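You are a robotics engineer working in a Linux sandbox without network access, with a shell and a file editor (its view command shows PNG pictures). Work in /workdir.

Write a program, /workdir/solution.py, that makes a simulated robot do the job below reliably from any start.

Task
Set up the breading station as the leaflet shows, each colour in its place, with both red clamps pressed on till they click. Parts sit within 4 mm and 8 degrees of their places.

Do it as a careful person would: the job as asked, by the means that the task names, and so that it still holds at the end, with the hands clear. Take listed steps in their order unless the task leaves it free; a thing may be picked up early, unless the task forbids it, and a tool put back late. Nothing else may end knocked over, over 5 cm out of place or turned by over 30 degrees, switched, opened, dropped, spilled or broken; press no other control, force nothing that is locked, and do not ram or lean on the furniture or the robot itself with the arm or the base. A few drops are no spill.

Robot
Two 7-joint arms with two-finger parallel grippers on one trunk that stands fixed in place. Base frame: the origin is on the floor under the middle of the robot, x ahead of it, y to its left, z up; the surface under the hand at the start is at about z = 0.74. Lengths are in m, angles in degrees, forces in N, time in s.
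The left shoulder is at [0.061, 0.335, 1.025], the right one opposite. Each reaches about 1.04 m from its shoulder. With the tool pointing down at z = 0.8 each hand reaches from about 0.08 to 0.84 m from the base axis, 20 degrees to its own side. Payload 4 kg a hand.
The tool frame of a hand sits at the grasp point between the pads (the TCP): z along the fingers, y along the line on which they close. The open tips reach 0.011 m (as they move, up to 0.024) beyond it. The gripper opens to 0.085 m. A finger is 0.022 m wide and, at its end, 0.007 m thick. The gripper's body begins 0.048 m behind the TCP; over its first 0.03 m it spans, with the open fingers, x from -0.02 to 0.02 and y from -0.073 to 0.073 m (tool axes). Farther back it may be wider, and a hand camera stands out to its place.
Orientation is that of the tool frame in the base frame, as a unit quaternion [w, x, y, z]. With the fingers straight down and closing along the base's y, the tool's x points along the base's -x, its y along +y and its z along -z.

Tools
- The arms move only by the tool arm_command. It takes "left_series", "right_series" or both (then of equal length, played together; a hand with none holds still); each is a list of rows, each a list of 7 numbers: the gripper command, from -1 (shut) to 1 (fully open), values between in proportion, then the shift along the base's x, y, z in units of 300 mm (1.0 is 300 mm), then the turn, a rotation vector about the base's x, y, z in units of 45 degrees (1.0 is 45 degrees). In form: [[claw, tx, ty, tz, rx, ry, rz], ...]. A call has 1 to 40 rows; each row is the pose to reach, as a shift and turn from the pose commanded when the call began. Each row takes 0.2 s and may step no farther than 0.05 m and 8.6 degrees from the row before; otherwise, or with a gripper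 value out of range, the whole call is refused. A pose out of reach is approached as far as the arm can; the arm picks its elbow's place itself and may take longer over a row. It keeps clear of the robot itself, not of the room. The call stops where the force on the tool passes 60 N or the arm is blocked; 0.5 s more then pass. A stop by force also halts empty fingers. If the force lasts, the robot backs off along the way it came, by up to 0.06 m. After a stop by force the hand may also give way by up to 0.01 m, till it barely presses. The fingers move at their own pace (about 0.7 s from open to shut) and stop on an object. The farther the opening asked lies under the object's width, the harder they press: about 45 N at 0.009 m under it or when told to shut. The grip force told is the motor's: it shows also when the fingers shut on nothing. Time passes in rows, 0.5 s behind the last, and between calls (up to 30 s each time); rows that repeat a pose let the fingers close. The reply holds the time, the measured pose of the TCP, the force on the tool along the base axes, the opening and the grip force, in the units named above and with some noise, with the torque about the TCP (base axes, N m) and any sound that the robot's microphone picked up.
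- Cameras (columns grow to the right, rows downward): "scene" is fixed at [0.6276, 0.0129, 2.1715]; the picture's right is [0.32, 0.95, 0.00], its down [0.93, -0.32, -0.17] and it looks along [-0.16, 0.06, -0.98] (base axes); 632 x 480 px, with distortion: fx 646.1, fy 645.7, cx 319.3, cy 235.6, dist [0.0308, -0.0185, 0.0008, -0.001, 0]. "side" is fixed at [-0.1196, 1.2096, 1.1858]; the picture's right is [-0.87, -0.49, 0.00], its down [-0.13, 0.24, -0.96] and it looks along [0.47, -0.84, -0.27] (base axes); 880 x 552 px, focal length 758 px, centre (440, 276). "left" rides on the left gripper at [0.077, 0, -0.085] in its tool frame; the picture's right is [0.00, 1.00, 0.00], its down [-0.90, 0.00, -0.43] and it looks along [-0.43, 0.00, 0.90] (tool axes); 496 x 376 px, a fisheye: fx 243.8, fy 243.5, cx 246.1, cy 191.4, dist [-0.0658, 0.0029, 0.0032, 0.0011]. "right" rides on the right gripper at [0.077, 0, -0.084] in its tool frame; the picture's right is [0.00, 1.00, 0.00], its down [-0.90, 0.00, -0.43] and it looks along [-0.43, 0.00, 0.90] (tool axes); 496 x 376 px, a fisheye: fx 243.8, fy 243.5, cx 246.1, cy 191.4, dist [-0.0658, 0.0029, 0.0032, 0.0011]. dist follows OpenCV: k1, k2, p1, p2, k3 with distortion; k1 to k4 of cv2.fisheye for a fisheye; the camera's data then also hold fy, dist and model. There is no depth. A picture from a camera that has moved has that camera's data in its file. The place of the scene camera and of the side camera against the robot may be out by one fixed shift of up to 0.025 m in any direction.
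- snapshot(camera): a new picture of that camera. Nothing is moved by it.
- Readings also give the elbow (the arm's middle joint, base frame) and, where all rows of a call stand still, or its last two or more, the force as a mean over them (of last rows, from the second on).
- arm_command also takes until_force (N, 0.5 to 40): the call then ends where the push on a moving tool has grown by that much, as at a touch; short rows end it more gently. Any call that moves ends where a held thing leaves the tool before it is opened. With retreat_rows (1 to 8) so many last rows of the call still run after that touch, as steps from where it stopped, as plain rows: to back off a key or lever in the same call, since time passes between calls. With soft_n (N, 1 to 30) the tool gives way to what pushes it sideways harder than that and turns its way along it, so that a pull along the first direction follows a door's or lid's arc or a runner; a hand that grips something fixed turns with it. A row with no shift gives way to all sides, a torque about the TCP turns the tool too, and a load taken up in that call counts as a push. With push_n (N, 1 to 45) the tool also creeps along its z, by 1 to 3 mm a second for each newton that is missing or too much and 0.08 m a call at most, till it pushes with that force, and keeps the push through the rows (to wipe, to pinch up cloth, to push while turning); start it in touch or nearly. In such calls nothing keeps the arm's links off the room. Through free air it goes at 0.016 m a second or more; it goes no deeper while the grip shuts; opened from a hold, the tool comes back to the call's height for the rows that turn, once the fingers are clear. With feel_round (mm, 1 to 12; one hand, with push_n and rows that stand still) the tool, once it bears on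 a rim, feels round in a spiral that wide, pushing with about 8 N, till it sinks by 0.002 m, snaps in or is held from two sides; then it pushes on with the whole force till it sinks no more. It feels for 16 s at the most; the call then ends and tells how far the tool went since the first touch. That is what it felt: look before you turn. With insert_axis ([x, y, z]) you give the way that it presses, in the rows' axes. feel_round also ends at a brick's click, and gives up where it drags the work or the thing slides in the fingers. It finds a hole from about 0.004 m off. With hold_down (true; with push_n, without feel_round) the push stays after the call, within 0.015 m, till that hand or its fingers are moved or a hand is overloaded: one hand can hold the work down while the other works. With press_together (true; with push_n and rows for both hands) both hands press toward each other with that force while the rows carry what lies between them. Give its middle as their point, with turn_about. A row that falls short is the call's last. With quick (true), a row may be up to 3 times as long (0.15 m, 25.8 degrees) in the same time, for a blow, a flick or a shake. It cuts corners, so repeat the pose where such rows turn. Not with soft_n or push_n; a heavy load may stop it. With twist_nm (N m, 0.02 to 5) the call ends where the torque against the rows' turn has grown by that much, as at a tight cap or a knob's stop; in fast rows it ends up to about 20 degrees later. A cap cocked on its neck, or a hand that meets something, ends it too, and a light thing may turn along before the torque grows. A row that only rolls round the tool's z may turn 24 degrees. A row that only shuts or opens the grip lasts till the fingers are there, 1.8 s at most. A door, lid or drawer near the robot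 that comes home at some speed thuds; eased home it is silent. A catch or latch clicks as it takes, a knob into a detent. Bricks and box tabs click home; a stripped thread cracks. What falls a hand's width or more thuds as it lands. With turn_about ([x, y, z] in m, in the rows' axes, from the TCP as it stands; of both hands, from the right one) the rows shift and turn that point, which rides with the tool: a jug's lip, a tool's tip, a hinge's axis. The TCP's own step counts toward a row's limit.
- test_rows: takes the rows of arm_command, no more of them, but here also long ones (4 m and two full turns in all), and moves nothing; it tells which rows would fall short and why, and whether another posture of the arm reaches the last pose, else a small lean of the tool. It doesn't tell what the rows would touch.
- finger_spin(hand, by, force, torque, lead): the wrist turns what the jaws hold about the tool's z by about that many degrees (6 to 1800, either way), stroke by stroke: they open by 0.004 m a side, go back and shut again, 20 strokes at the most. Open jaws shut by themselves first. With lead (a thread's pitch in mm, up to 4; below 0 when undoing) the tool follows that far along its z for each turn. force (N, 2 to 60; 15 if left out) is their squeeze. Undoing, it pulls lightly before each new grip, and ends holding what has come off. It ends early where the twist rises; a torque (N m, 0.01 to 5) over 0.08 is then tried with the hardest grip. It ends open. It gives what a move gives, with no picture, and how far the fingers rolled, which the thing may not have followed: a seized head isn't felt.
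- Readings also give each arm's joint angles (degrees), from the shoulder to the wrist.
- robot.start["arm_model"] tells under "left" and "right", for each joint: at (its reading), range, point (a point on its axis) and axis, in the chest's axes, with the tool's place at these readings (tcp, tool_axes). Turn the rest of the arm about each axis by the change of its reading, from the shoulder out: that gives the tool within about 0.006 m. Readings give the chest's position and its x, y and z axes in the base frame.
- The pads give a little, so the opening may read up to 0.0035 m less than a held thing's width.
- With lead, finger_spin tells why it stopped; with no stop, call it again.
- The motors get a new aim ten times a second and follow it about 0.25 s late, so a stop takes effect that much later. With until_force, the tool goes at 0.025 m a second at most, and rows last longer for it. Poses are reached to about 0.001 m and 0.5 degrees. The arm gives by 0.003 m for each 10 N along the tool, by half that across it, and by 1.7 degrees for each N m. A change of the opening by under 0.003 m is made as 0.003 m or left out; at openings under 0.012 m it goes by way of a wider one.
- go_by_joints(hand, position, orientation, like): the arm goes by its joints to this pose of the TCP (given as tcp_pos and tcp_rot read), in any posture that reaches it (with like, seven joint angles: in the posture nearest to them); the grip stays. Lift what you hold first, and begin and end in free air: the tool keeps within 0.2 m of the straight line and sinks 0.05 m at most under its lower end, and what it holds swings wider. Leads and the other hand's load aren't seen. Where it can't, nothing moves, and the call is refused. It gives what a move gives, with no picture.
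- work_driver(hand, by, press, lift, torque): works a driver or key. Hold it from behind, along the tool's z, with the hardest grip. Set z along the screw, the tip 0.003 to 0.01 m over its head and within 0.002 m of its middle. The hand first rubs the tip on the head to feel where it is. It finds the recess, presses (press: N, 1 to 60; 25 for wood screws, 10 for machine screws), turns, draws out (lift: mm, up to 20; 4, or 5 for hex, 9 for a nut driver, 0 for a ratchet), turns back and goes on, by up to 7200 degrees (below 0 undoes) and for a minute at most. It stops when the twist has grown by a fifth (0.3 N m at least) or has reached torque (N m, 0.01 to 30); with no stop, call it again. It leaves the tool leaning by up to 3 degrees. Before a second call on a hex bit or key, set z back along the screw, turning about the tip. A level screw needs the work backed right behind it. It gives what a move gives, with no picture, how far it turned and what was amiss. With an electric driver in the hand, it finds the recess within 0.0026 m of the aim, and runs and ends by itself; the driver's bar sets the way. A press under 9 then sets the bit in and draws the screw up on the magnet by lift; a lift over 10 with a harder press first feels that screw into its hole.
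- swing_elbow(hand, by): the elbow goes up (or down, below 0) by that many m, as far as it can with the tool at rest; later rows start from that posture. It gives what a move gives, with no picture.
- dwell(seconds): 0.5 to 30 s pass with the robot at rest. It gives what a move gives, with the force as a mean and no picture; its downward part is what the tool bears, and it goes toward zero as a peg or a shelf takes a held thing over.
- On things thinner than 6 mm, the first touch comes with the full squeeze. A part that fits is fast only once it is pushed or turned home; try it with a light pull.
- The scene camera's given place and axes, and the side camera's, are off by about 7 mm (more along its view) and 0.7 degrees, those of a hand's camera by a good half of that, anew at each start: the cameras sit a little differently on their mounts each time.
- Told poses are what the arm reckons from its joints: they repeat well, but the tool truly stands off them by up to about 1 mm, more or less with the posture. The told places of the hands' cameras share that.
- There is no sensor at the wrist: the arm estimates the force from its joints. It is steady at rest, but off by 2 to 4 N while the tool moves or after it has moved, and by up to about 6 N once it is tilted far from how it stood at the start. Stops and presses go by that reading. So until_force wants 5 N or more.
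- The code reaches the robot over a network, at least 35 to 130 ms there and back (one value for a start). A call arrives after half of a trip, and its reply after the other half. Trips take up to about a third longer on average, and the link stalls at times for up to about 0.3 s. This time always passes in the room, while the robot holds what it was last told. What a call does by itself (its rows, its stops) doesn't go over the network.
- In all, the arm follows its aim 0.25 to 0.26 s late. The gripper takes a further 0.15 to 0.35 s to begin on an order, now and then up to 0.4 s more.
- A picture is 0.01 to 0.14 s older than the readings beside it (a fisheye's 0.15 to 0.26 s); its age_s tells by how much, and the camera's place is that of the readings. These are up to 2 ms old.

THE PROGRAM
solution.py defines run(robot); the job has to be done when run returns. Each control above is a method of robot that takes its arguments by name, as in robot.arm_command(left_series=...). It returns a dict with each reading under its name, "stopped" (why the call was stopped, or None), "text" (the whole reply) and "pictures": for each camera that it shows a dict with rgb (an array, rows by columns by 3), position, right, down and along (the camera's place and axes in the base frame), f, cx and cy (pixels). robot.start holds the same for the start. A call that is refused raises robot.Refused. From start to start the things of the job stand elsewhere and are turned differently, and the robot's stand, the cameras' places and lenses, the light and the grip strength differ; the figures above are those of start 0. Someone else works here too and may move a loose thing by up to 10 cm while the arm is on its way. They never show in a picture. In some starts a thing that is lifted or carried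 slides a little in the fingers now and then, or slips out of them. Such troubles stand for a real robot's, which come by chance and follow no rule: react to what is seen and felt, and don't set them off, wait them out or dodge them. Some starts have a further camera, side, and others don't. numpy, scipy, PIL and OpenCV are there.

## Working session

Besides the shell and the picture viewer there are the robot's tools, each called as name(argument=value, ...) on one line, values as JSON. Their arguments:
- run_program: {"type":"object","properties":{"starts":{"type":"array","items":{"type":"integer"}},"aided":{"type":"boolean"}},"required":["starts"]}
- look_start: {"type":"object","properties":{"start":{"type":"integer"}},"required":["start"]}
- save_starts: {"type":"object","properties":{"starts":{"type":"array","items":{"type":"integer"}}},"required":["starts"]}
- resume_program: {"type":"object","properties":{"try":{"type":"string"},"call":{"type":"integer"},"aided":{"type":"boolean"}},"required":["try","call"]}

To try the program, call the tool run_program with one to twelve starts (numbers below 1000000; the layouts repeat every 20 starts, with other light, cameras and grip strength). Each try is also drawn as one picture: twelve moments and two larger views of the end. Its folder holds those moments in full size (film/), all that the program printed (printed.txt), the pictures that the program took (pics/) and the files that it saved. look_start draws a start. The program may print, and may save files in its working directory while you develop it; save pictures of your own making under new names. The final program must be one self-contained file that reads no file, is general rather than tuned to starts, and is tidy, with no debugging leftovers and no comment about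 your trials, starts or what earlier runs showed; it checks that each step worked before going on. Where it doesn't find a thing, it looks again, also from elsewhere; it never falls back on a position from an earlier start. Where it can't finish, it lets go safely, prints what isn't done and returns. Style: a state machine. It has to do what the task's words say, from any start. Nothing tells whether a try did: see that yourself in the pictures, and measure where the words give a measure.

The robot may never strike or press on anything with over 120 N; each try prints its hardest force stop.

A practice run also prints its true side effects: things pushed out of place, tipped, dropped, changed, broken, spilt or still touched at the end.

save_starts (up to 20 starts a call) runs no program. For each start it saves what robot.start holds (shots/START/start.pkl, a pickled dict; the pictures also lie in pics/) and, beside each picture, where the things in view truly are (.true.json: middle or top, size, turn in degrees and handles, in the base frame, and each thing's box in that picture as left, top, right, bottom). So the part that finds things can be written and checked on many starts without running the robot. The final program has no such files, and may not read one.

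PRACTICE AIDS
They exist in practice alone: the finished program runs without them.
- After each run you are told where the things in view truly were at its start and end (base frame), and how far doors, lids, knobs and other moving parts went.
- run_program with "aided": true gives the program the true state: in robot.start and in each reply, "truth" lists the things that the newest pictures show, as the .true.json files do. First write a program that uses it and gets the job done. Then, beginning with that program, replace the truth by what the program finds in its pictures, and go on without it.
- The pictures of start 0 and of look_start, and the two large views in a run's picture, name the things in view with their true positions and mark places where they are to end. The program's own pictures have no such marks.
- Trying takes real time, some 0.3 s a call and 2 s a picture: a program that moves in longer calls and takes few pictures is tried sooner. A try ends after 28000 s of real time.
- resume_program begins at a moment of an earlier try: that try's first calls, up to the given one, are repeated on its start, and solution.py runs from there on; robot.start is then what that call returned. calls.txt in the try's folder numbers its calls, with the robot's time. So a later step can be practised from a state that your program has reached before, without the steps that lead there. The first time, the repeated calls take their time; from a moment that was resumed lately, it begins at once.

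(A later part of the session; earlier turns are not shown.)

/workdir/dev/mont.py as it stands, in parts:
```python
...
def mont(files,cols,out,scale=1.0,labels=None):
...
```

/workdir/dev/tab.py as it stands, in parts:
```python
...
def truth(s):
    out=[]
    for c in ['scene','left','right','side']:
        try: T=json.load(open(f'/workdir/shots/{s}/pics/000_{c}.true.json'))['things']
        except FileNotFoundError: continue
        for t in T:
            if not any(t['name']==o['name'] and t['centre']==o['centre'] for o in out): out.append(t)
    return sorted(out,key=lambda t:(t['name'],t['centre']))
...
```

```bash
cd /workdir; cat dev/load.py dev/t1.py dev/lib0.py dev/tab.py dev/mont.py; cat solution.py
```

```text
import glob,pickle,sys,time
for f in sorted(glob.glob('/workdir/src/[a-y]_*.py')): exec(compile(open(f).read(),f,'exec'))
from mont import mont
def mk(pic,mount):
    T=np.eye(4);T[:3,:3]=pic['R'];T[:3,3]=pic['p'];return View(pic,T,pic['width'],mount)
def show(view,items,sc=2,covers=(),crop=None,gam=1):
    im=cv2.resize(np.clip(255*(view.image[:,:,::-1]/255)**gam,0,255).astype(np.uint8),None,fx=sc,fy=sc,interpolation=cv2.INTER_CUBIC);U=[]
    for shape,pose in items:
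        e=find_edges(shape,pose,view,2.5,covers)
        if e is None: continue
        uv=(view.project(carry(pose,e.at))+.5)*sc-.5;U.append(uv)
        for q,h,o in zip(uv,e.hit,e.offset): cv2.circle(im,(int(round(q[0])),int(round(q[1]))),1 if sc>1.5 else 0,(0,255,0) if h and abs(o)<1 else (255,0,255),-1)
    if crop and U:
        c=(np.concatenate(U).min(0)+np.concatenate(U).max(0))/2;im=cv2.getRectSubPix(im,(crop,crop),tuple(map(float,c)))
    return im
def fmt(T): return '[%.1f %.1f %.1f] h%.1f l%.1f'%(*(T[:3,3]*1000),heading(T),lean(T))
from load import *
S=pickle.load(open('../runs/004_start0/shots.pkl','rb'))
M={'left':np.eye(4),'right':np.eye(4)}
VS=[mk(s,M[s['hand']]) for s in S]
base=base_shape()
t=time.time()
c=Overhead([VS[2]],(.5,.05),.3).search(base,np.eye(4),TABLE,3);print([(round(s,2),fmt(p)) for s,p in c],time.time()-t)
for ids in ([2,5,8,11],[45,46,47]):
    f=refine(base,c[0][1],[VS[i] for i in ids],(20,20,2,.1,.1,5),reaches=(8,6,4,3,2,1.5,1.5),mount=True);m=VS[ids[0]].mount
    print(fmt(f.pose),f.support,f.count,f.colour,(m[:3,3]*1000).round(2),Rotation.from_matrix(m[:3,:3]).as_rotvec().round(5)*1000,time.time()-t)
items={0:[(base,f.pose)],1:[]}
for k,ids,mid,shapes in ((0,[24,26,27],(.45,.44),[pan_shape(c) for c in('white','blue','yellow')]+[shaker_shape(c) for c in('blue','black','purple')]),
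    (1,[34,38,41],(.45,-.25),[grid_shape(),clamp_shape()]+[sign_shape(c) for c in('white','blue','yellow')]+[spoon_shape('green',13.5,114),spoon_shape('orange',19.5,126.5),block_shape()])):
    vs=[VS[i] for i in ids];O=Overhead(vs,mid,.27)
    for sh in shapes:
        t=time.time();c=O.search(sh,np.eye(4),.744,5);t1=time.time()-t
        F=[refine(sh,p,vs,(10,10,3,3,3,20)) for s,p in c]
        print('%.1f %.1f'%(t1,time.time()-t),sh.spots[0][1])
        for (s,p),f in zip(c,F): print('    %.2f'%s,fmt(p),'->',fmt(f.pose),'sup %.2f n %d col %.2f merit %.2f'%(f.support,f.count,f.colour,f.merit))
        items[k].append((sh,max(F,key=lambda f:f.merit).pose))
mont([show(VS[24],items[0]),show(VS[30],items[1])],2,'../view/a.png')
import time, pickle
import numpy as np, cv2
from scipy.spatial.transform import Rotation as Rot
DOWN = np.array([[-1.,0,0],[0,1,0],[0,0,-1]])
def rz(d): return Rot.from_euler('z',d,degrees=True).as_matrix()
def ry(d): return Rot.from_euler('y',d,degrees=True).as_matrix()
def rx(d): return Rot.from_euler('x',d,degrees=True).as_matrix()
def down(yaw=0,pitch=0,roll=0): return rz(yaw)@ry(pitch)@rx(roll)@DOWN
def qmat(q): return Rot.from_quat([q[1],q[2],q[3],q[0]]).as_matrix()
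class Arm:
    def __init__(s,robot,name):
        s.r=robot;s.n=name;s.g=1.0;s.take(robot.start);s.shots=[]
    def take(s,d):
        s.d=d;s.p=np.array(d[s.n+'_tcp_pos']);s.R=qmat(d[s.n+'_tcp_rot'])
    def move(s,p=None,R=None,g=None,step=0.045,hold=1,**k):
        p=s.p if p is None else np.array(p,float);R=s.R if R is None else R
        if g is not None:s.g=g
        dp=p-s.p;dr=Rot.from_matrix(R@s.R.T).as_rotvec(degrees=True)
        n=int(max(1,np.ceil(np.linalg.norm(dp)/step),np.ceil(np.linalg.norm(dr)/8)))
        rows=[[s.g,*(dp*i/n/.3),*(dr*i/n/45)] for i in list(range(1,n+1))+[n]*hold]
        t=time.time()
        d=s.r.arm_command(**{s.n+'_series':[[float(x) for x in r] for r in rows]},**k)
        s.take(d)
        print(s.n,'move',p.round(4),'->',s.p,'rerr %.2f'%np.degrees(Rot.from_matrix(R@s.R.T).magnitude()),d['stopped'],'t',d['t'],'real %.1f'%(time.time()-t),list(d.get('pictures',{})),d[s.n+'_joint angles'],d[s.n+'_contact_force'],d[s.n+'_gripper_width'])
        return d
    def shot(s,tag=''):
        t=time.time()
        d=s.r.snapshot(camera=s.n)
        print('shot',tag,'real %.1f'%(time.time()-t),list(d))
        pic=dict(d['pictures'][s.n]);pic.update(tag=tag,hand=s.n,p=s.p,R=s.R,truth=d.get('truth'),width=s.d[s.n+'_gripper_width'])
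        s.shots.append(pic);return pic
import json,glob,pickle,numpy as np
def truth(s):
    out=[]
    for c in ['scene','left','right','side']:
        try: T=json.load(open(f'/workdir/shots/{s}/pics/000_{c}.true.json'))['things']
        except FileNotFoundError: continue
        for t in T:
            if not any(t['name']==o['name'] and t['centre']==o['centre'] for o in out): out.append(t)
    return sorted(out,key=lambda t:(t['name'],t['centre']))
if __name__=='__main__':
  import collections
  D=collections.defaultdict(list)
  for s in range(20):
    d=pickle.load(open(f'/workdir/shots/{s}/start.pkl','rb'))
    print(s,d['left_tcp_pos'],d['right_tcp_pos'],d['left_tcp_rot'],d['chest position'], d['pictures']['scene']['position'],d['pictures']['side']['position'])
    for t in truth(s): D[t['name']].append((s,t))
  for n,L in D.items():
    print(n,set(tuple(t['size']) for s,t in L))
    print('   ',' | '.join(f"{s}:{t['centre'][0]:.3f},{t['centre'][1]:.3f},{t['foot_top_z'][0]:.3f},{t['yaw']:.0f}"+(f",T{t['tilt']}" if t['tilt'] else '') for s,t in L))
import cv2,numpy as np,sys
def mont(files,cols,out,scale=1.0,labels=None):
    ims=[cv2.imread(f) if isinstance(f,str) else f for f in files]
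    ims=[cv2.resize(i,None,fx=scale,fy=scale,interpolation=cv2.INTER_CUBIC if scale>1 else cv2.INTER_AREA) for i in ims]
    h=max(i.shape[0] for i in ims);w=max(i.shape[1] for i in ims)
    rows=(len(ims)+cols-1)//cols
    M=np.zeros((rows*h,cols*w,3),np.uint8)
    for k,i in enumerate(ims):
        i=i.copy()
        if labels: cv2.putText(i,str(labels[k]),(5,20),0,0.6,(0,255,0),2)
        M[k//cols*h:k//cols*h+i.shape[0],k%cols*w:k%cols*w+i.shape[1]]=i
    cv2.imwrite(out,M)
import time, pickle
import numpy as np, cv2
from scipy.spatial.transform import Rotation as Rot
DOWN = np.array([[-1.,0,0],[0,1,0],[0,0,-1]])
def rz(d): return Rot.from_euler('z',d,degrees=True).as_matrix()
def ry(d): return Rot.from_euler('y',d,degrees=True).as_matrix()
def rx(d): return Rot.from_euler('x',d,degrees=True).as_matrix()
def down(yaw=0,pitch=0,roll=0): return rz(yaw)@ry(pitch)@rx(roll)@DOWN
def qmat(q): return Rot.from_quat([q[1],q[2],q[3],q[0]]).as_matrix()
class Arm:
    def __init__(s,robot,name):
        s.r=robot;s.n=name;s.g=1.0;s.take(robot.start);s.shots=[]
    def take(s,d):
        s.d=d;s.p=np.array(d[s.n+'_tcp_pos']);s.R=qmat(d[s.n+'_tcp_rot'])
    def move(s,p=None,R=None,g=None,step=0.045,hold=1,**k):
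        p=s.p if p is None else np.array(p,float);R=s.R if R is None else R
        if g is not None:s.g=g
        dp=p-s.p;dr=Rot.from_matrix(R@s.R.T).as_rotvec(degrees=True)
        n=int(max(1,np.ceil(np.linalg.norm(dp)/step),np.ceil(np.linalg.norm(dr)/8)))
        rows=[[s.g,*(dp*i/n/.3),*(dr*i/n/45)] for i in list(range(1,n+1))+[n]*hold]
        t=time.time()
        d=s.r.arm_command(**{s.n+'_series':[[float(x) for x in r] for r in rows]},**k)
        s.take(d)
        print(s.n,'move',p.round(4),'->',s.p,'rerr %.2f'%np.degrees(Rot.from_matrix(R@s.R.T).magnitude()),d['stopped'],'t',d['t'],'real %.1f'%(time.time()-t),list(d.get('pictures',{})),d[s.n+'_joint angles'],d[s.n+'_contact_force'],d[s.n+'_gripper_width'])
        return d
    def shot(s,tag=''):
        t=time.time()
        d=s.r.snapshot(camera=s.n)
        print('shot',tag,'real %.1f'%(time.time()-t),list(d))
        pic=dict(d['pictures'][s.n]);pic.update(tag=tag,hand=s.n,p=s.p,R=s.R,truth=d.get('truth'),width=s.d[s.n+'_gripper_width'])
        s.shots.append(pic);return pic
def look(A,target,yaw,pitch,dist,tag):
    R=down(yaw,pitch)
    cam=np.array(target)-R@np.array([-0.43,0,0.903])*dist
    p=cam-R@np.array([0.077,0,-0.085])
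    A.move(p,R,hold=2);A.shot(tag)
def run(robot):
    L=Arm(robot,'left');Rr=Arm(robot,'right')
    for y,t in ((0.005,'leafA'),(0.10,'leafB')):
        L.move([0.62,y,0.93],down(0,-15));L.move([0.745,y,0.875],down(0,-15),hold=2);L.shot(t);L.move([0.62,y,0.95],down(0,-15))
    c=[0.45,0.104,0.77]
    for yaw,pitch,dist in ((0,0,.27),(0,25,.24),(45,10,.25),(90,0,.27),(90,25,.24),(135,15,.25),(180,0,.27),(180,25,.24),(225,10,.25),(270,15,.25),(180,-15,.3),(90,-15,.3),(0,-15,.3)):
        look(L,c,yaw,pitch,dist,'base')
    for dy in (-0.12,0,0.12):
        for dx in (-0.04,0.06):
            look(L,[0.45+dx,0.104+dy,0.77],0,20,0.17,'basec')
    L.move([0.45,0.3,1.0],down(0))
    for t in ([0.456,0.495,0.77],[0.57,0.495,0.77],[0.342,0.495,0.77]):
        look(L,t,0,15,0.21,'pan')
    for yaw,pitch in ((0,-15),(90,-15),(90,20),(180,10),(90,0)):
        look(L,[0.456,0.44,0.79],yaw,pitch,0.25,'pan')
    L.move([0.40,0.50,1.05],down(0))
    for t in ([0.33,-0.24,0.76],[0.47,-0.2,0.77],[0.5,-0.29,0.8],[0.6,-0.25,0.78]):
        look(Rr,t,0,10,0.25,'tray')
    for yaw,pitch,dist in ((-45,0,.27),(-90,0,.27),(-90,25,.24),(-90,-20,.3),(-135,10,.26),(-180,0,.27),(-180,25,.24),(-180,-20,.3),(-270,0,.27),(-180,10,.27),(-90,10,.27),(0,-20,.3)):
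        look(Rr,[0.46,-0.25,0.78],yaw,pitch,dist,'tray')
    Rr.move([0.45,-0.1,1.0],down(0))
    for yaw,pitch,dist in ((0,0,.27),(-90,0,.27),(-180,15,.25),(-90,25,.25),(0,25,.25)):
        look(Rr,c,yaw,pitch,dist,'base')
    look(Rr,[0.379,-0.191,0.76],0,10,0.17,'clamp')
    look(Rr,[0.47,-0.179,0.76],0,-10,0.2,'grid')
    Rr.move([0.45,-0.1,1.0],down(0))
    for g in (0.5,0,-0.5,-1):
        Rr.move(g=g,hold=5);Rr.shot('grip')
    pickle.dump(L.shots+Rr.shots,open('shots.pkl','wb'))
```

View /workdir/start0/pics/000_side.png

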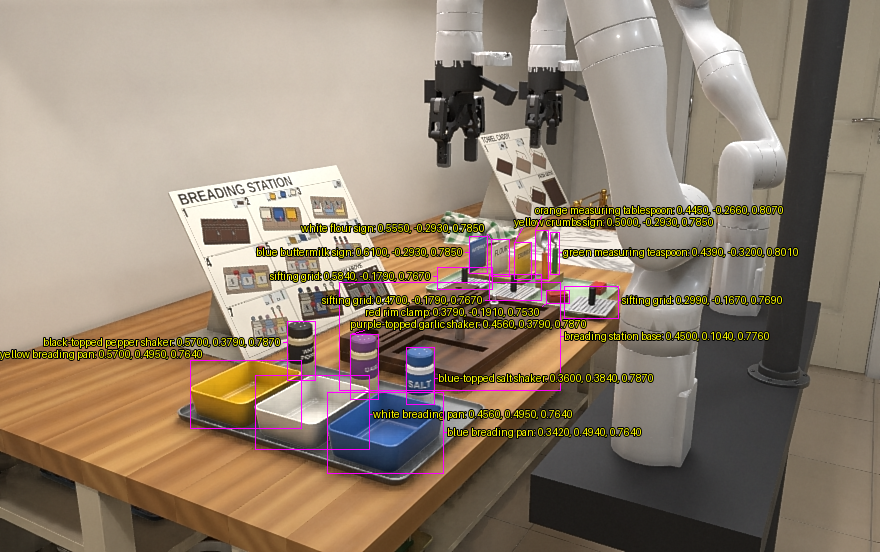

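```bash
cd /workdir/dev; python t1.py | head -30; python -c "
from tab import *
for t in truth(0): print(t)
"
```

```text
[(np.float32(1.31), '[451.2 101.2 740.0] h-90.0 l0.0'), (np.float32(1.04), '[436.2 101.2 740.0] h-90.0 l0.0'), (np.float32(1.02), '[451.2 123.7 740.0] h-90.0 l0.0')] 0.5614831447601318
[449.2 103.9 739.5] h-90.9 l0.0 0.9351857347760547 1749 0.88634974 [2.32 0.35 1.46] [ 4.05 -3.   -1.72] 0.6753995418548584
[450.0 103.9 740.1] h-91.3 l0.0 0.922100754140296 1321 0.95428795 [-0.46 -0.97  0.45] [-2.17 -1.44 -1.01] 0.7640290260314941
0.1 0.2 white
    1.75 [456.3 496.2 744.0] h0.0 l0.0 -> [455.8 494.5 743.5] h0.7 l0.2 sup 0.92 n 359 col 0.87 merit 0.86
    1.48 [468.8 496.2 744.0] h0.0 l0.0 -> [469.0 493.4 745.4] h0.6 l1.9 sup 0.57 n 368 col 0.87 merit 0.53
    1.00 [458.8 461.2 744.0] h3.3 l0.0 -> [456.2 460.4 743.5] h0.7 l0.2 sup 0.51 n 354 col 0.80 merit 0.45
    1.00 [456.3 453.8 744.0] h0.0 l0.0 -> [456.3 453.5 743.9] h0.7 l0.6 sup 0.45 n 354 col 0.84 merit 0.41
    0.96 [456.3 533.8 744.0] h0.0 l0.0 -> [455.4 533.8 743.6] h0.7 l0.1 sup 0.43 n 368 col 0.73 merit 0.37
0.1 0.2 blue
    1.75 [343.8 493.8 744.0] h0.0 l0.0 -> [341.8 493.2 743.6] h0.7 l0.4 sup 0.83 n 334 col 0.99 merit 0.83
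    1.50 [353.8 493.8 744.0] h0.0 l0.0 -> [355.0 492.6 745.1] h0.5 l1.8 sup 0.50 n 332 col 0.95 merit 0.49
    0.91 [456.3 496.2 744.0] h0.0 l0.0 -> [455.7 494.5 743.5] h0.7 l0.2 sup 0.93 n 359 col 0.00 merit 0.00
    0.86 [568.8 496.2 744.0] h0.0 l0.0 -> [569.6 495.7 743.6] h0.7 l0.3 sup 0.93 n 323 col 0.00 merit 0.00
    0.83 [388.8 493.8 744.0] h0.0 l0.0 -> [388.5 492.6 745.5] h0.7 l2.1 sup 0.36 n 337 col 0.64 merit 0.28
0.1 0.2 yellow
    1.81 [568.8 496.2 744.0] h0.0 l0.0 -> [569.5 495.6 743.7] h0.6 l0.5 sup 0.91 n 330 col 1.00 merit 0.91
    1.12 [571.2 476.2 744.0] h0.0 l0.0 -> [569.9 474.7 743.3] h0.8 l0.2 sup 0.56 n 343 col 0.73 merit 0.48
    1.06 [568.8 461.2 744.0] h176.7 l0.0 -> [569.9 461.2 743.6] h-179.3 l0.5 sup 0.52 n 344 col 0.73 merit 0.44
    0.94 [571.2 523.7 744.0] h0.0 l0.0 -> [569.3 522.0 743.1] h0.7 l0.8 sup 0.51 n 330 col 0.77 merit 0.45
    0.92 [456.3 496.2 744.0] h0.0 l0.0 -> [455.6 494.5 743.3] h0.8 l0.4 sup 0.92 n 359 col 0.00 merit 0.00
0.0 0.1 blue
    1.72 [361.2 383.8 744.0] h0.0 l0.0 -> [361.4 384.0 745.2] h6.9 l0.3 sup 0.77 n 228 col 1.00 merit 0.77
    0.93 [351.3 516.3 744.0] h0.0 l0.0 -> [352.6 515.2 742.6] h-2.8 l1.5 sup 0.29 n 183 col 1.00 merit 0.29
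    0.89 [306.2 513.8 744.0] h0.0 l0.0 -> [304.3 514.8 744.8] h3.2 l0.9 sup 0.34 n 154 col 0.75 merit 0.30
    0.87 [353.8 451.3 744.0] h0.0 l0.0 -> [356.1 449.8 745.2] h-1.7 l1.5 sup 0.40 n 208 col 1.00 merit 0.40
    0.77 [336.3 451.3 744.0] h0.0 l0.0 -> [335.7 449.4 743.2] h-12.3 l1.6 sup 0.28 n 213 col 0.88 merit 0.26
0.0 0.1 black
    1.38 [571.2 381.2 744.0] h0.0 l0.0 -> [571.0 379.2 744.4] h0.7 l0.6 sup 0.78 n 215 col 0.77 merit 0.68
    0.78 [266.3 208.8 744.0] h0.0 l0.0 -> [259.6 208.0 744.3] h0.4 l3.2 sup 0.24 n 76 col 1.00 merit 0.24
{'name': 'black-topped pepper shaker', 'centre': [0.57, 0.379, 0.787], 'size': [0.038, 0.038, 0.086], 'yaw': -90.0, 'tilt': 0, 'foot_top_z': [0.744, 0.83], 'box': [458, 260, 484, 282]}
{'name': 'blue breading pan', 'centre': [0.342, 0.494, 0.764], 'size': [0.1, 0.125, 0.04], 'yaw': 0.0, 'tilt': 0, 'foot_top_z': [0.744, 0.784], 'box': [447, 132, 514, 189]}
{'name': 'blue buttermilk sign', 'centre': [0.61, -0.293, 0.785], 'size': [0.08, 0.005, 0.082], 'yaw': -90.0, 'tilt': 0, 'foot_top_z': [0.744, 0.826], 'box': [157, 384, 201, 401]}
{'name': 'blue-topped salt shaker', 'centre': [0.36, 0.384, 0.787], 'size': [0.038, 0.038, 0.086], 'yaw': 30.0, 'tilt': 0, 'foot_top_z': [0.744, 0.83], 'box': [427, 169, 451, 195]}
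{'name': 'breading station base', 'centre': [0.45, 0.104, 0.776], 'size': [0.38, 0.225, 0.073], 'yaw': -91.0, 'tilt': 0, 'foot_top_z': [0.74, 0.813], 'box': [236, 192, 432, 337]}
{'name': 'green measuring teaspoon', 'centre': [0.439, -0.32, 0.801], 'size': [0.027, 0.02, 0.114], 'yaw': -90.0, 'tilt': 0, 'foot_top_z': [0.744, 0.858], 'box': [133, 315, 151, 322]}
{'name': 'orange measuring tablespoon', 'centre': [0.445, -0.266, 0.807], 'size': [0.039, 0.026, 0.126], 'yaw': -90.0, 'tilt': 3, 'foot_top_z': [0.743, 0.871], 'box': [154, 307, 175, 320]}
{'name': 'purple-topped garlic shaker', 'centre': [0.456, 0.379, 0.787], 'size': [0.038, 0.038, 0.086], 'yaw': -90.0, 'tilt': 0, 'foot_top_z': [0.744, 0.83], 'box': [440, 210, 464, 235]}
{'name': 'red rim clamp', 'centre': [0.379, -0.191, 0.753], 'size': [0.04, 0.026, 0.019], 'yaw': -142.0, 'tilt': 0, 'foot_top_z': [0.744, 0.763], 'box': [186, 265, 209, 285]}
{'name': 'sifting grid', 'centre': [0.299, -0.167, 0.769], 'size': [0.08, 0.104, 0.046], 'yaw': 4.0, 'tilt': 0, 'foot_top_z': [0.746, 0.792], 'box': [170, 214, 225, 263]}
{'name': 'sifting grid', 'centre': [0.47, -0.179, 0.767], 'size': [0.08, 0.104, 0.046], 'yaw': 0.0, 'tilt': 0, 'foot_top_z': [0.744, 0.79], 'box': [187, 288, 243, 337]}
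{'name': 'sifting grid', 'centre': [0.584, -0.179, 0.767], 'size': [0.08, 0.104, 0.046], 'yaw': 0.0, 'tilt': 0, 'foot_top_z': [0.744, 0.79], 'box': [202, 337, 259, 388]}
{'name': 'white breading pan', 'centre': [0.456, 0.495, 0.764], 'size': [0.1, 0.125, 0.04], 'yaw': 0.0, 'tilt': 0, 'foot_top_z': [0.744, 0.784], 'box': [466, 178, 533, 236]}
{'name': 'white flour sign', 'centre': [0.555, -0.293, 0.785], 'size': [0.08, 0.005, 0.082], 'yaw': -90.0, 'tilt': 0, 'foot_top_z': [0.744, 0.826], 'box': [150, 360, 194, 375]}
{'name': 'yellow breading pan', 'centre': [0.57, 0.495, 0.764], 'size': [0.1, 0.125, 0.04], 'yaw': 0.0, 'tilt': 0, 'foot_top_z': [0.744, 0.784], 'box': [484, 225, 553, 284]}
{'name': 'yellow crumbs sign', 'centre': [0.5, -0.293, 0.785], 'size': [0.08, 0.005, 0.082], 'yaw': -90.0, 'tilt': 0, 'foot_top_z': [0.744, 0.826], 'box': [142, 334, 187, 349]}Exception ignored on flushing sys.stdout:
BrokenPipeError: [Errno 32] Broken pipe
```

```bash
cd /workdir/dev; python -c "
from load import *
S=pickle.load(open('../runs/004_start0/shots.pkl','rb'))
mont([S[i]['rgb'][:,:,::-1] for i in (0,1,30,35,50,54)],2,'../view/a.png',1.6)
"
```

```text
(no output)
```

View /workdir/view/a.png

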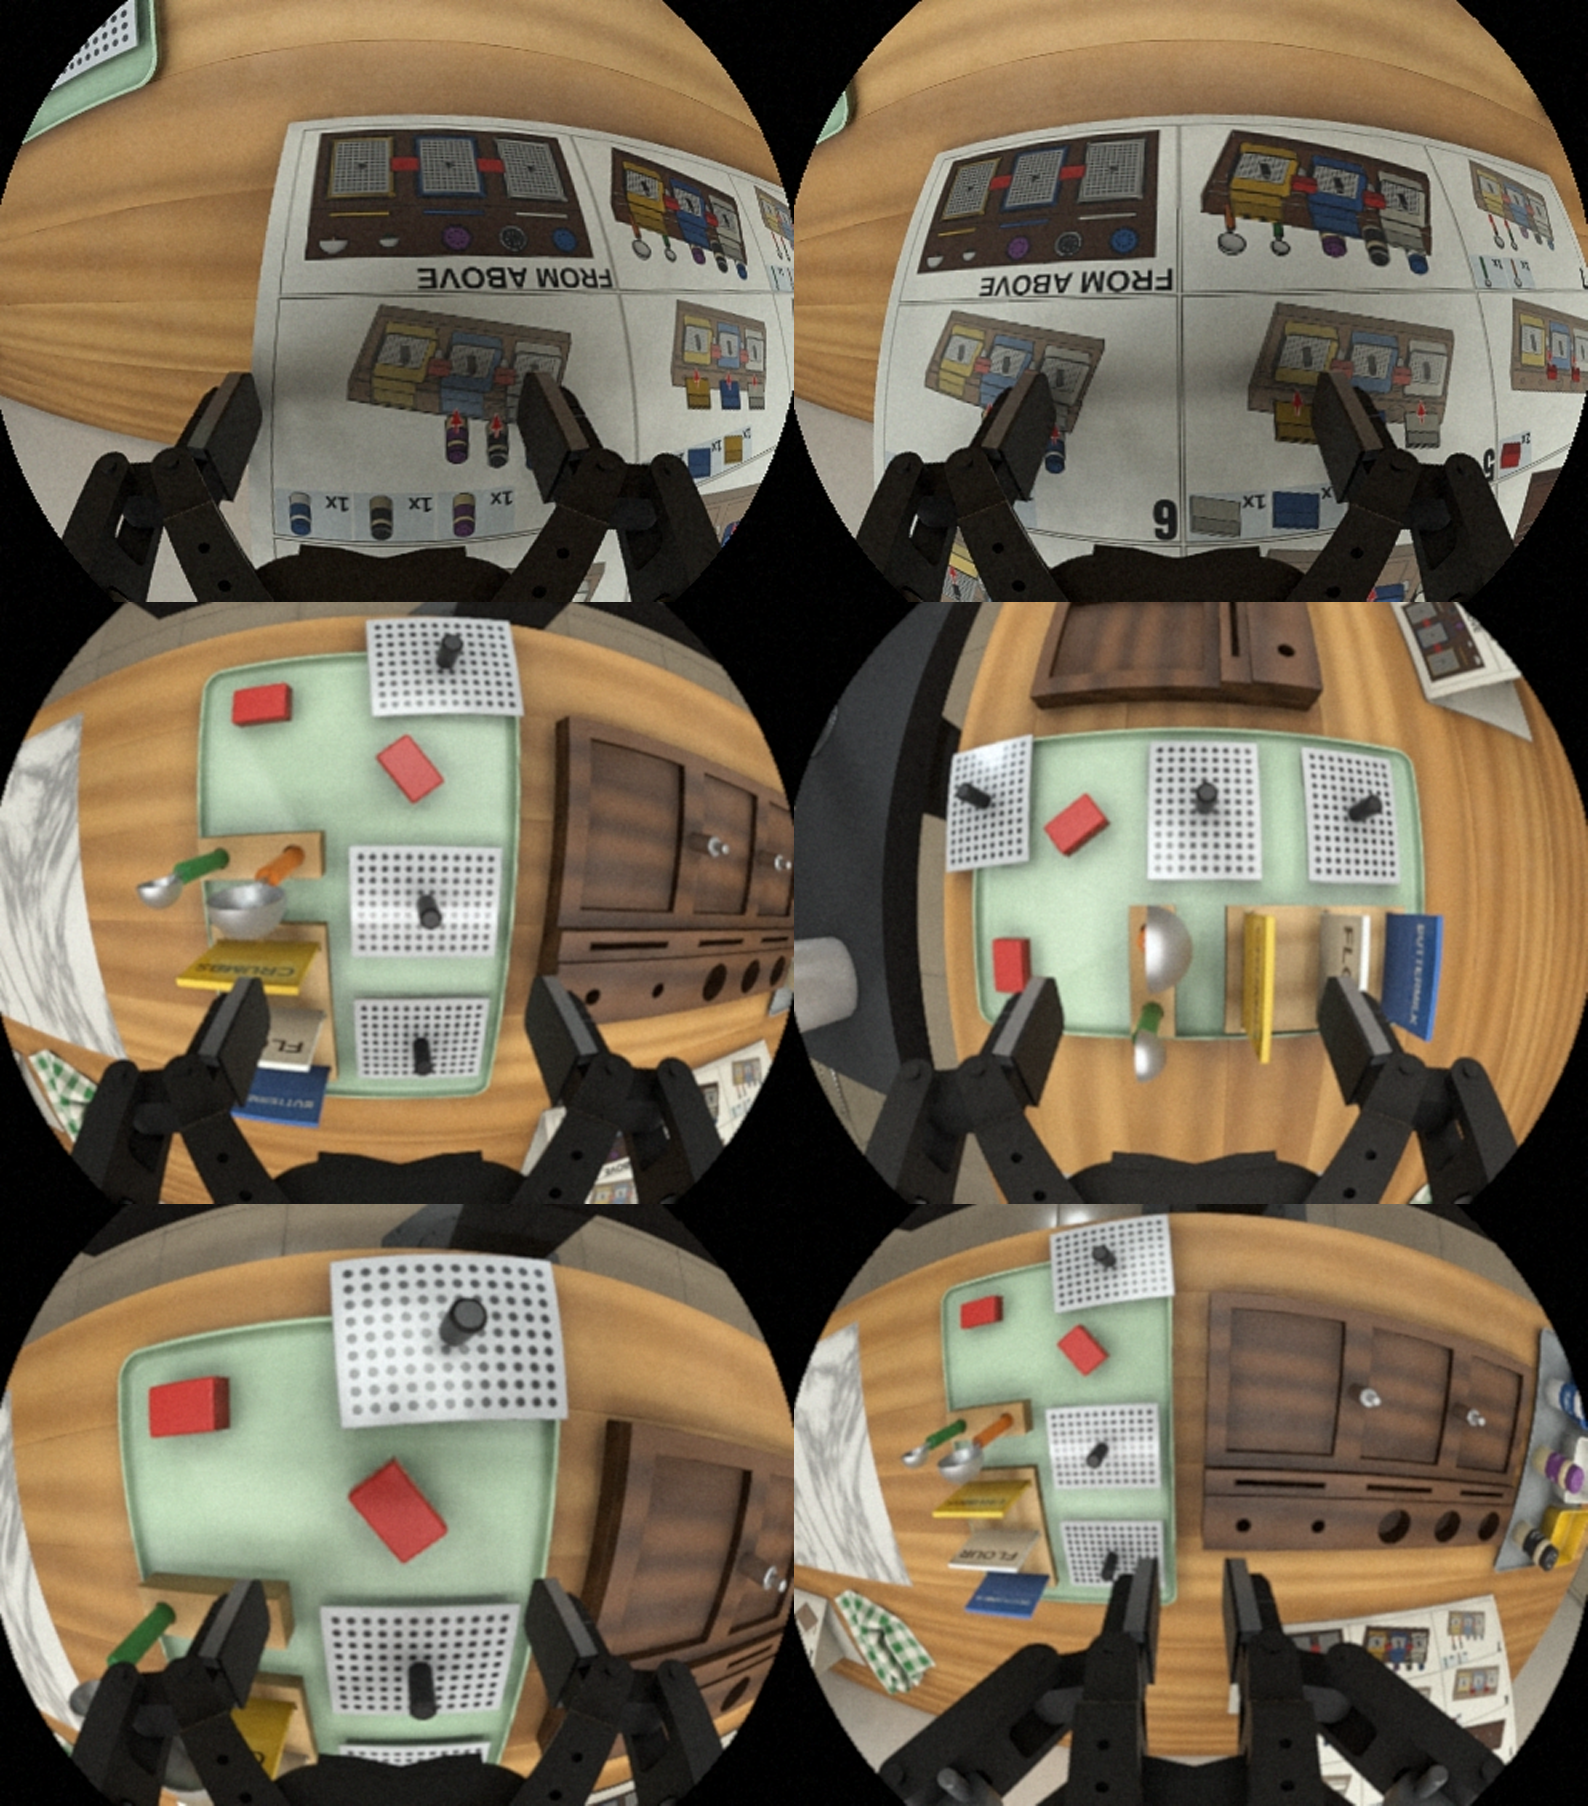

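```bash
cd /workdir; df -h . | tail -1; ls runs runs/004_start0 runs/004_start0/pics | head -30; cat runs/004_start0/pics/$(ls runs/004_start0/pics | grep json | sed -n 8p); echo; cd dev; python tab.py | cut -c1-900; python - <<'E'
import pickle
d=pickle.load(open('/workdir/shots/0/start.pkl','rb'))
print([k for k in d]); 
for j in d['arm_model']['left']['joints'] if 'joints' in d['arm_model']['left'] else [d['arm_model']['left']]: print(j)
print({k:v for k,v in d['pictures']['left'].items() if k!='rgb'})
E
```

```text
/dev/vda        252G  1.6G   80G   2% /
runs:
002_start5
003_start0
004_start0

runs/004_start0:
calls.txt
film
film.png
pics
printed.txt
shots.pkl
solution.py

runs/004_start0/pics:
000_left.json
000_left.png
000_right.json
000_right.png
000_scene.json
000_scene.png
000_side.json
000_side.png
003_left.json
003_left.png
008_left.json
008_left.png
012_left.json
012_left.png
014_left.json
{"position": [0.4479, 0.1048, 1.0108], "right": [0.0036, 1.0, -0.0013], "down": [0.9999, -0.0036, 0.0121], "along": [0.0121, -0.0013, -0.9999], "f": 243.8, "cx": 246.1, "cy": 191.4, "fy": 243.5, "dist": [-0.0658, 0.0029, 0.0032, 0.0011], "model": "fisheye", "age_s": 0.202}
0 [0.4408, 0.1301, 1.0611] [0.461, -0.2877, 1.0534] [0.0, 0.0, 1.0, 0.0] [-0.0001, 0.0001, 1.0248] [0.6276 0.0129 2.1715] [-0.1196  1.2096  1.1858]
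1 [0.3759, 0.0162, 1.0373] [0.5204, -0.3501, 1.0241] [0.0, 0.0, 1.0, 0.0] [0.0002, 0.0002, 1.0248] [0.1236 0.393  2.1047] [ 0.0838 -1.1136  1.2029]
2 [0.4556, 0.0616, 1.0126] [0.5186, -0.545, 1.0077] [0.0, 0.0, 1.0, 0.0] [-0.0001, 0.0001, 1.025] [ 0.6621 -0.1212  1.8913] [ 0.0467 -0.8649  1.1325]
3 [0.5239, 0.1443, 1.0107] [0.407, -0.2139, 1.0935] [0.002, -0.001, 1.0, 0.0] [-0.0, 0.0, 1.0249] [0.6909 0.3242 1.8196] [0.0552 0.9211 1.0852]
4 [0.5416, 0.0363, 1.0834] [0.4225, -0.463, 1.0878] [-0.001, 0.0, 1.0, 0.0] [0.0001, -0.0001, 1.0248] [ 0.1119 -0.1248  1.8   ] [ 0.1883 -0.8958  1.0598]
5 [0.376, -0.0211, 1.003] [0.4486, -0.469, 1.0613] [0.0, -0.001, 1.0, 0.0] [-0.0002, -0.0001, 1.0249] [0.0252 0.304  2.1144] [0.1493 1.21   1.2517]
6 [0.3763, 0.0155, 1.0459] [0.445, -0.4392, 1.0802] [0.001, -0.001, 1.0, 0.0] [0.0002, -0.0001, 1.0247] [0.2148 0.1343 1.7813] [0.274  0.812  1.1551]
7 [0.4553, 0.0626, 1.0079] [0.5045, -0.3722, 0.9946] [0.0, -0.001, 1.0, 0.0] [0.0, 0.0001, 1.0249] [0.3209 0.2853 1.7954] [0.1495 0.8673 1.1525]
8 [0.5385, 0.0735, 1.0299] [0.4976, -0.3812, 1.0471] [0.001, -0.001, 1.0, 0.0] [-0.0001, 0.0, 1.0248] [0.2909 0.1855 1.819 ] [0.3206 0.9082 1.2803]
9 [0.4578, 0.0455, 1.0005] [0.4903, -0.3644, 1.0569] [0.0, 0.0, 1.0, 0.0] [0.0001, 0.0001, 1.0248] [0.297  0.2116 1.7887] [-0.0097  0.7571  1.1346]
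10 [0.5195, 0.1602, 1.02] [0.5163, -0.356, 1.0033] [0.0, 0.0, 1.0, 0.0] [-0.0, -0.0001, 1.0248] [ 0.2349 -0.0469  1.8076] [0.1673 1.2677 1.3317]
11 [0.541, 0.0504, 1.0936] [0.5701, -0.4021, 0.9953] [0.0, 0.0, 1.0, 0.0] [-0.0001, -0.0002, 1.0247] [0.5004 0.308  2.1874] [ 0.2996 -0.8332  1.1406]
12 [0.4428, 0.1236, 1.0908] [0.4644, -0.2827, 1.0124] [0.0, 0.0, 1.0, 0.0] [0.0, 0.0001, 1.0248] [0.2856 0.1345 1.8233] [0.1293 0.9321 1.1375]
13 [0.4447, 0.1172, 1.0526] [0.4802, -0.2561, 0.9914] [0.0, 0.0, 1.0, 0.0] [-0.0, -0.0001, 1.0247] [0.0061 0.383  2.0962] [ 0.2275 -0.723   1.0846]
14 [0.5397, 0.0612, 1.0657] [0.5404, -0.5236, 0.9977] [0.0, 0.0, 1.0, 0.0] [-0.0002, 0.0, 1.0247] [ 0.3372 -0.1543  1.8162] [0.2536 0.7327 1.2547]
15 [0.4508, 0.0904, 1.0653] [0.5009, -0.3775, 0.9909] [0.0, -0.001, 1.0, 0.0] [0.0, -0.0, 1.0249] [0.031  0.056  1.7609] [ 0.0922 -1.1503  1.1539]
16 [0.3749, 0.0296, 1.0092] [0.4847, -0.3977, 1.0378] [-0.001, 0.0, 1.0, 0.0] [0.0002, 0.0, 1.0248] [0.0779 0.3415 2.0861] [0.0512 0.7919 1.1671]
17 [0.5099, 0.1866, 1.0227] [0.4709, -0.2712, 1.0018] [-0.001, 0.0, 1.0, 0.0] [-0.0, 0.0001, 1.0247] [0.3222 0.289  1.793 ] [0.3453 1.0126 1.1158]
18 [0.4416, 0.131, 1.0442] [0.5239, -0.345, 1.0] [0.001, -0.001, 1.0, 0.0] [-0.0, -0.0002, 1.0248] [0.2081 0.4999 2.1051] [0.1882 0.9593 1.1233]
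19 [0.3759, 0.0109, 0.99] [0.4445, -0.6074, 1.0503] [0.0, 0.0, 1.0, 0.0] [0.0, 0.0, 1.0249] [ 0.4343 -0.0339  1.8934] [ 0.213  -1.0001  1.211 ]
black-topped pepper shaker {(0.038, 0.038, 0.086)}
    0:0.570,0.379,0.744,-90 | 1:0.574,0.311,0.744,-95 | 2:0.623,0.276,0.744,-99 | 3:0.585,0.389,0.744,5 | 4:0.516,0.260,0.744,-93 | 5:0.525,0.271,0.744,-93 | 6:0.582,0.219,0.744,-88 | 7:0.628,0.319,0.744,-92 | 8:0.636,0.326,0.744,-97 | 9:0.639,0.323,0.744,-85 | 10:0.588,0.379,0.744,-88 | 11:0.567,0.323,0.744,-94 | 12:0.631,0.372,0.744,-96 | 13:0.486,0.420,0.744,-4 | 14:0.626,0.214,0.744,11 | 15:0.465,0.308,0.744,158 | 16:0.549,0.290,0.744,-143 | 17:0.683,0.409,0.744,-91 | 18:0.644,0.391,0.744,138 | 19:0.546,0.226,0.744,-89
blue breading pan {(0.1, 0.125, 0.04)}
    0:0.342,0.494,0.744,0 | 1:0.356,0.444,0.744,-5 | 2:0.417,0.428,0.744,-9 | 3:0.410,0.519,0.744,-7 | 4:0.294,0.387,0.744,-3 | 5:0.303,0.398,0.744,-3 | 6:0.350,0.327,0.744,2 | 7:0.404,0.442,0.744,-2 | 8:0.424,0.469,0.744,-7 | 9:0.402,0.419,0.744,5 | 10:0.356,0.487,0.744,2 | 11:0.348,0.454,0.744,-4 | 12:0.416,0.511,0.744,-6 | 13:0.290,0.520,0.744,-1 | 14:0.456,0.320,0.744,0 | 15:0.304,0.427,0.744,-2 | 16:0.342,0.388,0.744,1 | 17:0.456,0.528,0.744,-1 | 18:0.470,0.527,0.744,-8 | 19:0.317,0.339,0.744,1
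blue buttermilk sign {(0.08, 0.005, 0.082)}
    0:0.610,-0.293,0.744,-90 | 1:0.610,-0.343,0.744,-90 | 2:0.660,-0.393,0.744,-90 | 3:0.653,-0.284,0.744,-90 | 4:0.557,-0.389,0.744,-88 | 5:0.560,-0.393,0.744,-90 | 6:0.610,-0.443,0.744,-90 | 7:0.660,-0.343,0.744,-90 | 8:0.658,-0.341,0.744,-89 | 9:0.660,-0.343,0.744,-90 | 10:0.610,-0.293,0.744,-90 | 11:0.610,-0.343,0.744,-90 | 12:0.660,-0.293,0.744,-90 | 13:0.560,-0.243,0.744,-90 | 14:0.710,-0.443,0.744,-90 | 15:0.566,-0.335,0.744,-88 | 16:0.610,-0.393,0.744,-90 | 17:0.710,-0.243,0.744,-90 | 18:0.710,-0.293,0.744,-90 | 19:0.560,-0.443,0.744,-90
blue-topped salt shaker {(0.038, 0.038, 0.086)}
    0:0.360,0.384,0.744,30 | 1:0.347,0.329,0.744,-95 | 2:0.398,0.313,0.744,-99 | 3:0.380,0.413,0.744,96 | 4:0.288,0.271,0.744,-93 | 5:0.297,0.282,0.744,-93 | 6:0.354,0.211,0.744,-88 | 7:0.400,0.326,0.744,-92 | 8:0.410,0.354,0.744,-97 | 9:0.412,0.303,0.744,-85 | 10:0.360,0.371,0.744,-88 | 11:0.340,0.338,0.744,-94 | 12:0.405,0.395,0.744,-96 | 13:0.288,0.404,0.744,-91 | 14:0.456,0.204,0.744,-90 | 15:0.290,0.326,0.744,18 | 16:0.377,0.281,0.744,176 | 17:0.455,0.412,0.744,-91 | 18:0.454,0.412,0.744,-98 | 19:0.344,0.243,0.744,-77
breading station base {(0.38, 0.225, 0.073)}
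    0:0.450,0.104,0.740,-91 | 1:0.461,0.047,0.740,-87 | 2:0.489,0.001,0.740,-92 | 3:0.530,0.106,0.740,-91 | 4:0.435,0.000,0.740,-90 | 5:0.482,0.003,0.740,91 | 6:0.463,-0.053,0.740,-90 | 7:0.548,0.051,0.740,-88 | 8:0.556,0.052,0.740,-93 | 9:0.574,0.046,0.740,-89 | 10:0.502,0.098,0.740,-91 | 11:0.484,0.050,0.740,-90 | 12:0.520,0.098,0.740,-89 | 13:0.439,0.148,0.740,-87 | 14:0.591,-0.052,0.740,-90 | 15:0.450,0.050,0.740,-89 | 16:0.488,-0.008,0.740,-91 | 17:0.547,0.147,0.740,-91 | 18:0.545,0.109,0.740,-90 | 19:0.425,-0.056,0.740,-89
green measuring teaspoon {(0.027, 0.02, 0.114)}
    0:0.439,-0.320,0.744,-90 | 1:0.439,-0.370,0.744,-90 | 2:0.489,-0.420,0.744,-90 | 3:0.481,-0.311,0.744,-90 | 4:0.387,-0.423,0.744,-88 | 5:0.389,-0.420,0.744,-90 | 6:0.439,-0.470,0.744,-90 | 7:0.489,-0.370,0.744,-90 | 8:0.486,-0.370,0.744,-89 | 9:0.489,-0.370,0.744,-90 | 10:0.439,-0.320,0.744,-90 | 11:0.439,-0.370,0.744,-90 | 12:0.489,-0.320,0.744,-90 | 13:0.389,-0.270,0.744,-90 | 14:0.539,-0.470,0.744,-90 | 15:0.396,-0.368,0.744,-88 | 16:0.439,-0.420,0.744,-90 | 17:0.539,-0.270,0.744,-90 | 18:0.539,-0.320,0.744,-90 | 19:0.389,-0.470,0.744,-90
orange measuring tablespoon {(0.039, 0.026, 0.126)}
    0:0.445,-0.266,0.743,-90,T3 | 1:0.445,-0.316,0.743,-90,T3 | 2:0.495,-0.367,0.743,-90,T3 | 3:0.487,-0.258,0.743,-90,T3 | 4:0.391,-0.370,0.743,-88,T3 | 5:0.395,-0.367,0.743,-90,T3 | 6:0.445,-0.417,0.743,-90,T3 | 7:0.495,-0.317,0.743,-90,T3 | 8:0.492,-0.317,0.743,-89,T3 | 9:0.495,-0.317,0.743,-90,T3 | 10:0.445,-0.267,0.743,-90,T3 | 11:0.445,-0.316,0.743,-90,T3 | 12:0.495,-0.266,0.743,-90,T4 | 13:0.454,-0.171,0.740,143,T90 | 14:0.545,-0.416,0.743,-90,T3 | 15:0.400,-0.315,0.743,-88,T3 | 16:0.445,-0.367,0.743,-90,T3 | 17:0.598,-0.149,0.740,138,T90 | 18:0.545,-0.266,0.743,-90,T4 | 19:0.395,-0.417,0.743,-90,T3
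purple-topped garlic shaker {(0.038, 0.038, 0.086)}
    0:0.456,0.379,0.744,-90 | 1:0.428,0.338,0.744,68 | 2:0.553,0.284,0.744,-7 | 3:0.508,0.389,0.744,-97 | 4:0.402,0.265,0.744,-93 | 5:0.411,0.277,0.744,-93 | 6:0.476,0.233,0.744,-2 | 7:0.514,0.322,0.744,-92 | 8:0.561,0.351,0.744,149 | 9:0.525,0.313,0.744,-85 | 10:0.499,0.378,0.744,-1 | 11:0.501,0.327,0.744,-109 | 12:0.518,0.384,0.744,-96 | 13:0.402,0.403,0.744,-91 | 14:0.538,0.211,0.744,-89 | 15:0.379,0.327,0.744,-90 | 16:0.459,0.275,0.744,-89 | 17:0.542,0.421,0.744,37 | 18:0.567,0.397,0.744,-98 | 19:0.432,0.224,0.744,-89
red rim clamp {(0.04, 0.026, 0.019)}
    0:0.379,-0.191,0.744,-142 | 1:0.369,-0.328,0.744,87 | 2:0.435,-0.393,0.744,-90 | 3:0.428,-0.284,0.744,-90 | 4:0.333,-0.399,0.744,-88 | 5:0.334,-0.370,0.744,-12 | 6:0.385,-0.443,0.744,-90 | 7:0.428,-0.318,0.744,-113 | 8:0.433,-0.343,0.744,-89 | 9:0.435,-0.343,0.744,-90 | 10:0.385,-0.293,0.744,-90 | 11:0.385,-0.343,0.744,-90 | 12:0.435,-0.293,0.744,-90 | 13:0.335,-0.243,0.744,-90 | 14:0.485,-0.443,0.744,-90 | 15:0.323,-0.340,0.744,-78 | 16:0.385,-0.393,0.744,-90 | 17:0.480,-0.220,0.744,22 | 18:0.485,-0.293,0.744,-90 | 19:0.347,-0.352,0.744,-88
sifting grid {(0.08, 0.104, 0.046)}
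    0:0.299,-0.167,0.746,4 | 0:0.470,-0.179,0.744,0 | 0:0.584,-0.179,0.744,0 | 1:0.326,-0.236,0.744,85,T1 | 1:0.470,-0.229,0.744,0 | 1:0.584,-0.229,0.744,0 | 2:0.400,-0.291,0.744,117,T1 | 2:0.520,-0.279,0.744,0 | 2:0.634,-0.279,0.744,0 | 3:0.399,-0.170,0.744,0 | 3:0.513,-0.170,0.744,0 | 3:0.621,-0.160,0.744,93 | 4:0.293,-0.271,0.744,105,T2 | 4:0.413,-0.281,0.744,2 | 4:0.527,-0.277,0.744,2 | 5:0.305,-0.300,0.744,-89 | 5:0.420,-0.279,0.744,0 | 5:0.534,-0.279,0.744,0 | 6:0.356,-0.329,0.744,0 | 6:0.470,-0.329,0.744,0 | 6:0.584,-0.329,0.744,0 | 7:0.406,-0.229,0.744,0 | 7:0.520,-0.229,0.744,0 | 7:0.634,-0.229,0.744,0 | 8:0.402,-0.230,0.744,1 | 8:0.516,-0.229,0.744,1 | 8:0.630,-0.227,0.744,1 | 9:0.364,-0.246,0.744,72,T2 | 9:0.490,-0.218,0.744,176,T1 | 9:0.634,-0.229,0.744,0 | 10:0.356,-0.179,0.744,0 | 10:0.470,-0.179,0.744,0 | 10:0.584,-0.179,0.744,0 | 11:0.356,-0.229,0.744,0 | 11:0.466,-0.208,
white breading pan {(0.1, 0.125, 0.04)}
    0:0.456,0.495,0.744,0 | 1:0.470,0.435,0.744,-5 | 2:0.529,0.409,0.744,-9 | 3:0.523,0.504,0.744,-7 | 4:0.407,0.381,0.744,-3 | 5:0.417,0.393,0.744,-3 | 6:0.464,0.331,0.744,2 | 7:0.517,0.438,0.744,-2 | 8:0.537,0.455,0.744,-7 | 9:0.516,0.429,0.744,5 | 10:0.470,0.491,0.744,2 | 11:0.461,0.446,0.744,-4 | 12:0.530,0.499,0.744,-6 | 13:0.404,0.519,0.744,-1 | 14:0.570,0.320,0.744,0 | 15:0.418,0.424,0.744,-2 | 16:0.456,0.391,0.744,1 | 17:0.570,0.527,0.744,-1 | 18:0.583,0.512,0.744,-8 | 19:0.431,0.340,0.744,1
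white flour sign {(0.08, 0.005, 0.082)}
    0:0.555,-0.293,0.744,-90 | 1:0.555,-0.343,0.744,-90 | 2:0.605,-0.393,0.744,-90 | 3:0.598,-0.284,0.744,-90 | 4:0.502,-0.392,0.744,-88 | 5:0.505,-0.393,0.744,-90 | 6:0.555,-0.443,0.744,-90 | 7:0.605,-0.343,0.744,-90 | 8:0.603,-0.342,0.744,-89 | 9:0.605,-0.343,0.744,-90 | 10:0.555,-0.293,0.744,-90 | 11:0.555,-0.343,0.744,-90 | 12:0.605,-0.293,0.744,-90 | 13:0.505,-0.243,0.744,-90 | 14:0.655,-0.443,0.744,-90 | 15:0.511,-0.337,0.744,-88 | 16:0.555,-0.393,0.744,-90 | 17:0.655,-0.243,0.744,-90 | 18:0.655,-0.293,0.744,-90 | 19:0.505,-0.443,0.744,-90
yellow breading pan {(0.1, 0.125, 0.04)}
    0:0.570,0.495,0.744,0 | 1:0.583,0.426,0.744,-5 | 2:0.642,0.391,0.744,-9 | 3:0.636,0.490,0.744,-7 | 4:0.528,0.385,0.744,179 | 5:0.531,0.387,0.744,-3 | 6:0.577,0.335,0.744,2 | 7:0.631,0.434,0.744,-2 | 8:0.650,0.442,0.744,-7 | 9:0.629,0.438,0.744,5 | 10:0.584,0.495,0.744,2 | 11:0.575,0.438,0.744,-4 | 12:0.643,0.487,0.744,-6 | 13:0.518,0.517,0.744,-1 | 14:0.684,0.320,0.744,0 | 15:0.532,0.421,0.744,-2 | 16:0.570,0.394,0.744,1 | 17:0.684,0.525,0.744,-1 | 18:0.696,0.496,0.744,-8 | 19:0.545,0.342,0.744,1
yellow crumbs sign {(0.08, 0.005, 0.082)}
    0:0.500,-0.293,0.744,-90 | 1:0.500,-0.343,0.744,-90 | 2:0.550,-0.393,0.744,-90 | 3:0.543,-0.284,0.744,-90 | 4:0.447,-0.394,0.744,-88 | 5:0.450,-0.393,0.744,-90 | 6:0.500,-0.443,0.744,-90 | 7:0.550,-0.343,0.744,-90 | 8:0.548,-0.342,0.744,-89 | 9:0.550,-0.343,0.744,-90 | 10:0.500,-0.293,0.744,-90 | 11:0.500,-0.343,0.744,-90 | 12:0.550,-0.293,0.744,-90 | 13:0.450,-0.243,0.744,-90 | 14:0.600,-0.443,0.744,-90 | 15:0.456,-0.339,0.744,-88 | 16:0.500,-0.393,0.744,-90 | 17:0.600,-0.243,0.744,-90 | 18:0.600,-0.293,0.744,-90 | 19:0.450,-0.443,0.744,-90
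['stopped', 'text', 't', 'left_tcp_pos', 'left_tcp_rot', 'left_contact_force', 'left_moment', 'left_gripper_width', 'left_grasp_force', 'left_joint angles', 'left_elbow', 'right_tcp_pos', 'right_tcp_rot', 'right_contact_force', 'right_moment', 'right_gripper_width', 'right_grasp_force', 'right_joint angles', 'right_elbow', 'chest position', 'chest axes', 'pictures', 'arm_model']
{'at': [6.65, 19.36, -29.78, 82.95, 9.6, 80.25, 143.34], 'range': [[-175.0, 175.0], [-126.0, 126.0], [-175.0, 175.0], [2.0, 145.0], [-175.0, 175.0], [-117.0, 117.0], [-175.0, 175.0]], 'point': [[0.06, 0.33, -0.1284], [0.0606, 0.3353, 0.0], [0.1306, 0.3336, 0.1985], [0.1963, 0.3204, 0.398], [0.3575, 0.1926, 0.3637], [0.4411, 0.1301, 0.3457], [0.4409, 0.13, 0.1783]], 'axis': [[0.0, 0.0, -1.0], [0.1158, 0.9933, 0.0], [0.3293, -0.0384, 0.9435], [0.566, 0.8078, -0.1647], [0.7905, -0.5884, -0.1697], [0.597, 0.8022, -0.0003], [-0.0005, 0.0, -1.0]], 'slides': [False, False, False, False, False, False, False], 'tcp': [0.4408, 0.13, 0.0362], 'tool_axes': [[-1.0, -0.0001, 0.0005], [-0.0001, 1.0, 0.0], [-0.0005, 0.0, -1.0]]}
{'position': array([0.3642, 0.1306, 1.1463]), 'right': array([1.2e-03, 1.0e+00, 4.0e-04]), 'down': array([ 0.9027, -0.0013,  0.4302]), 'along': array([ 4.302e-01, -2.000e-04, -9.027e-01]), 'f': 243.8, 'cx': 246.1, 'cy': 191.4, 'fy': 243.5, 'dist': array([-0.0658,  0.0029,  0.0032,  0.0011]), 'model': 'fisheye', 'age_s': 0.18}
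```

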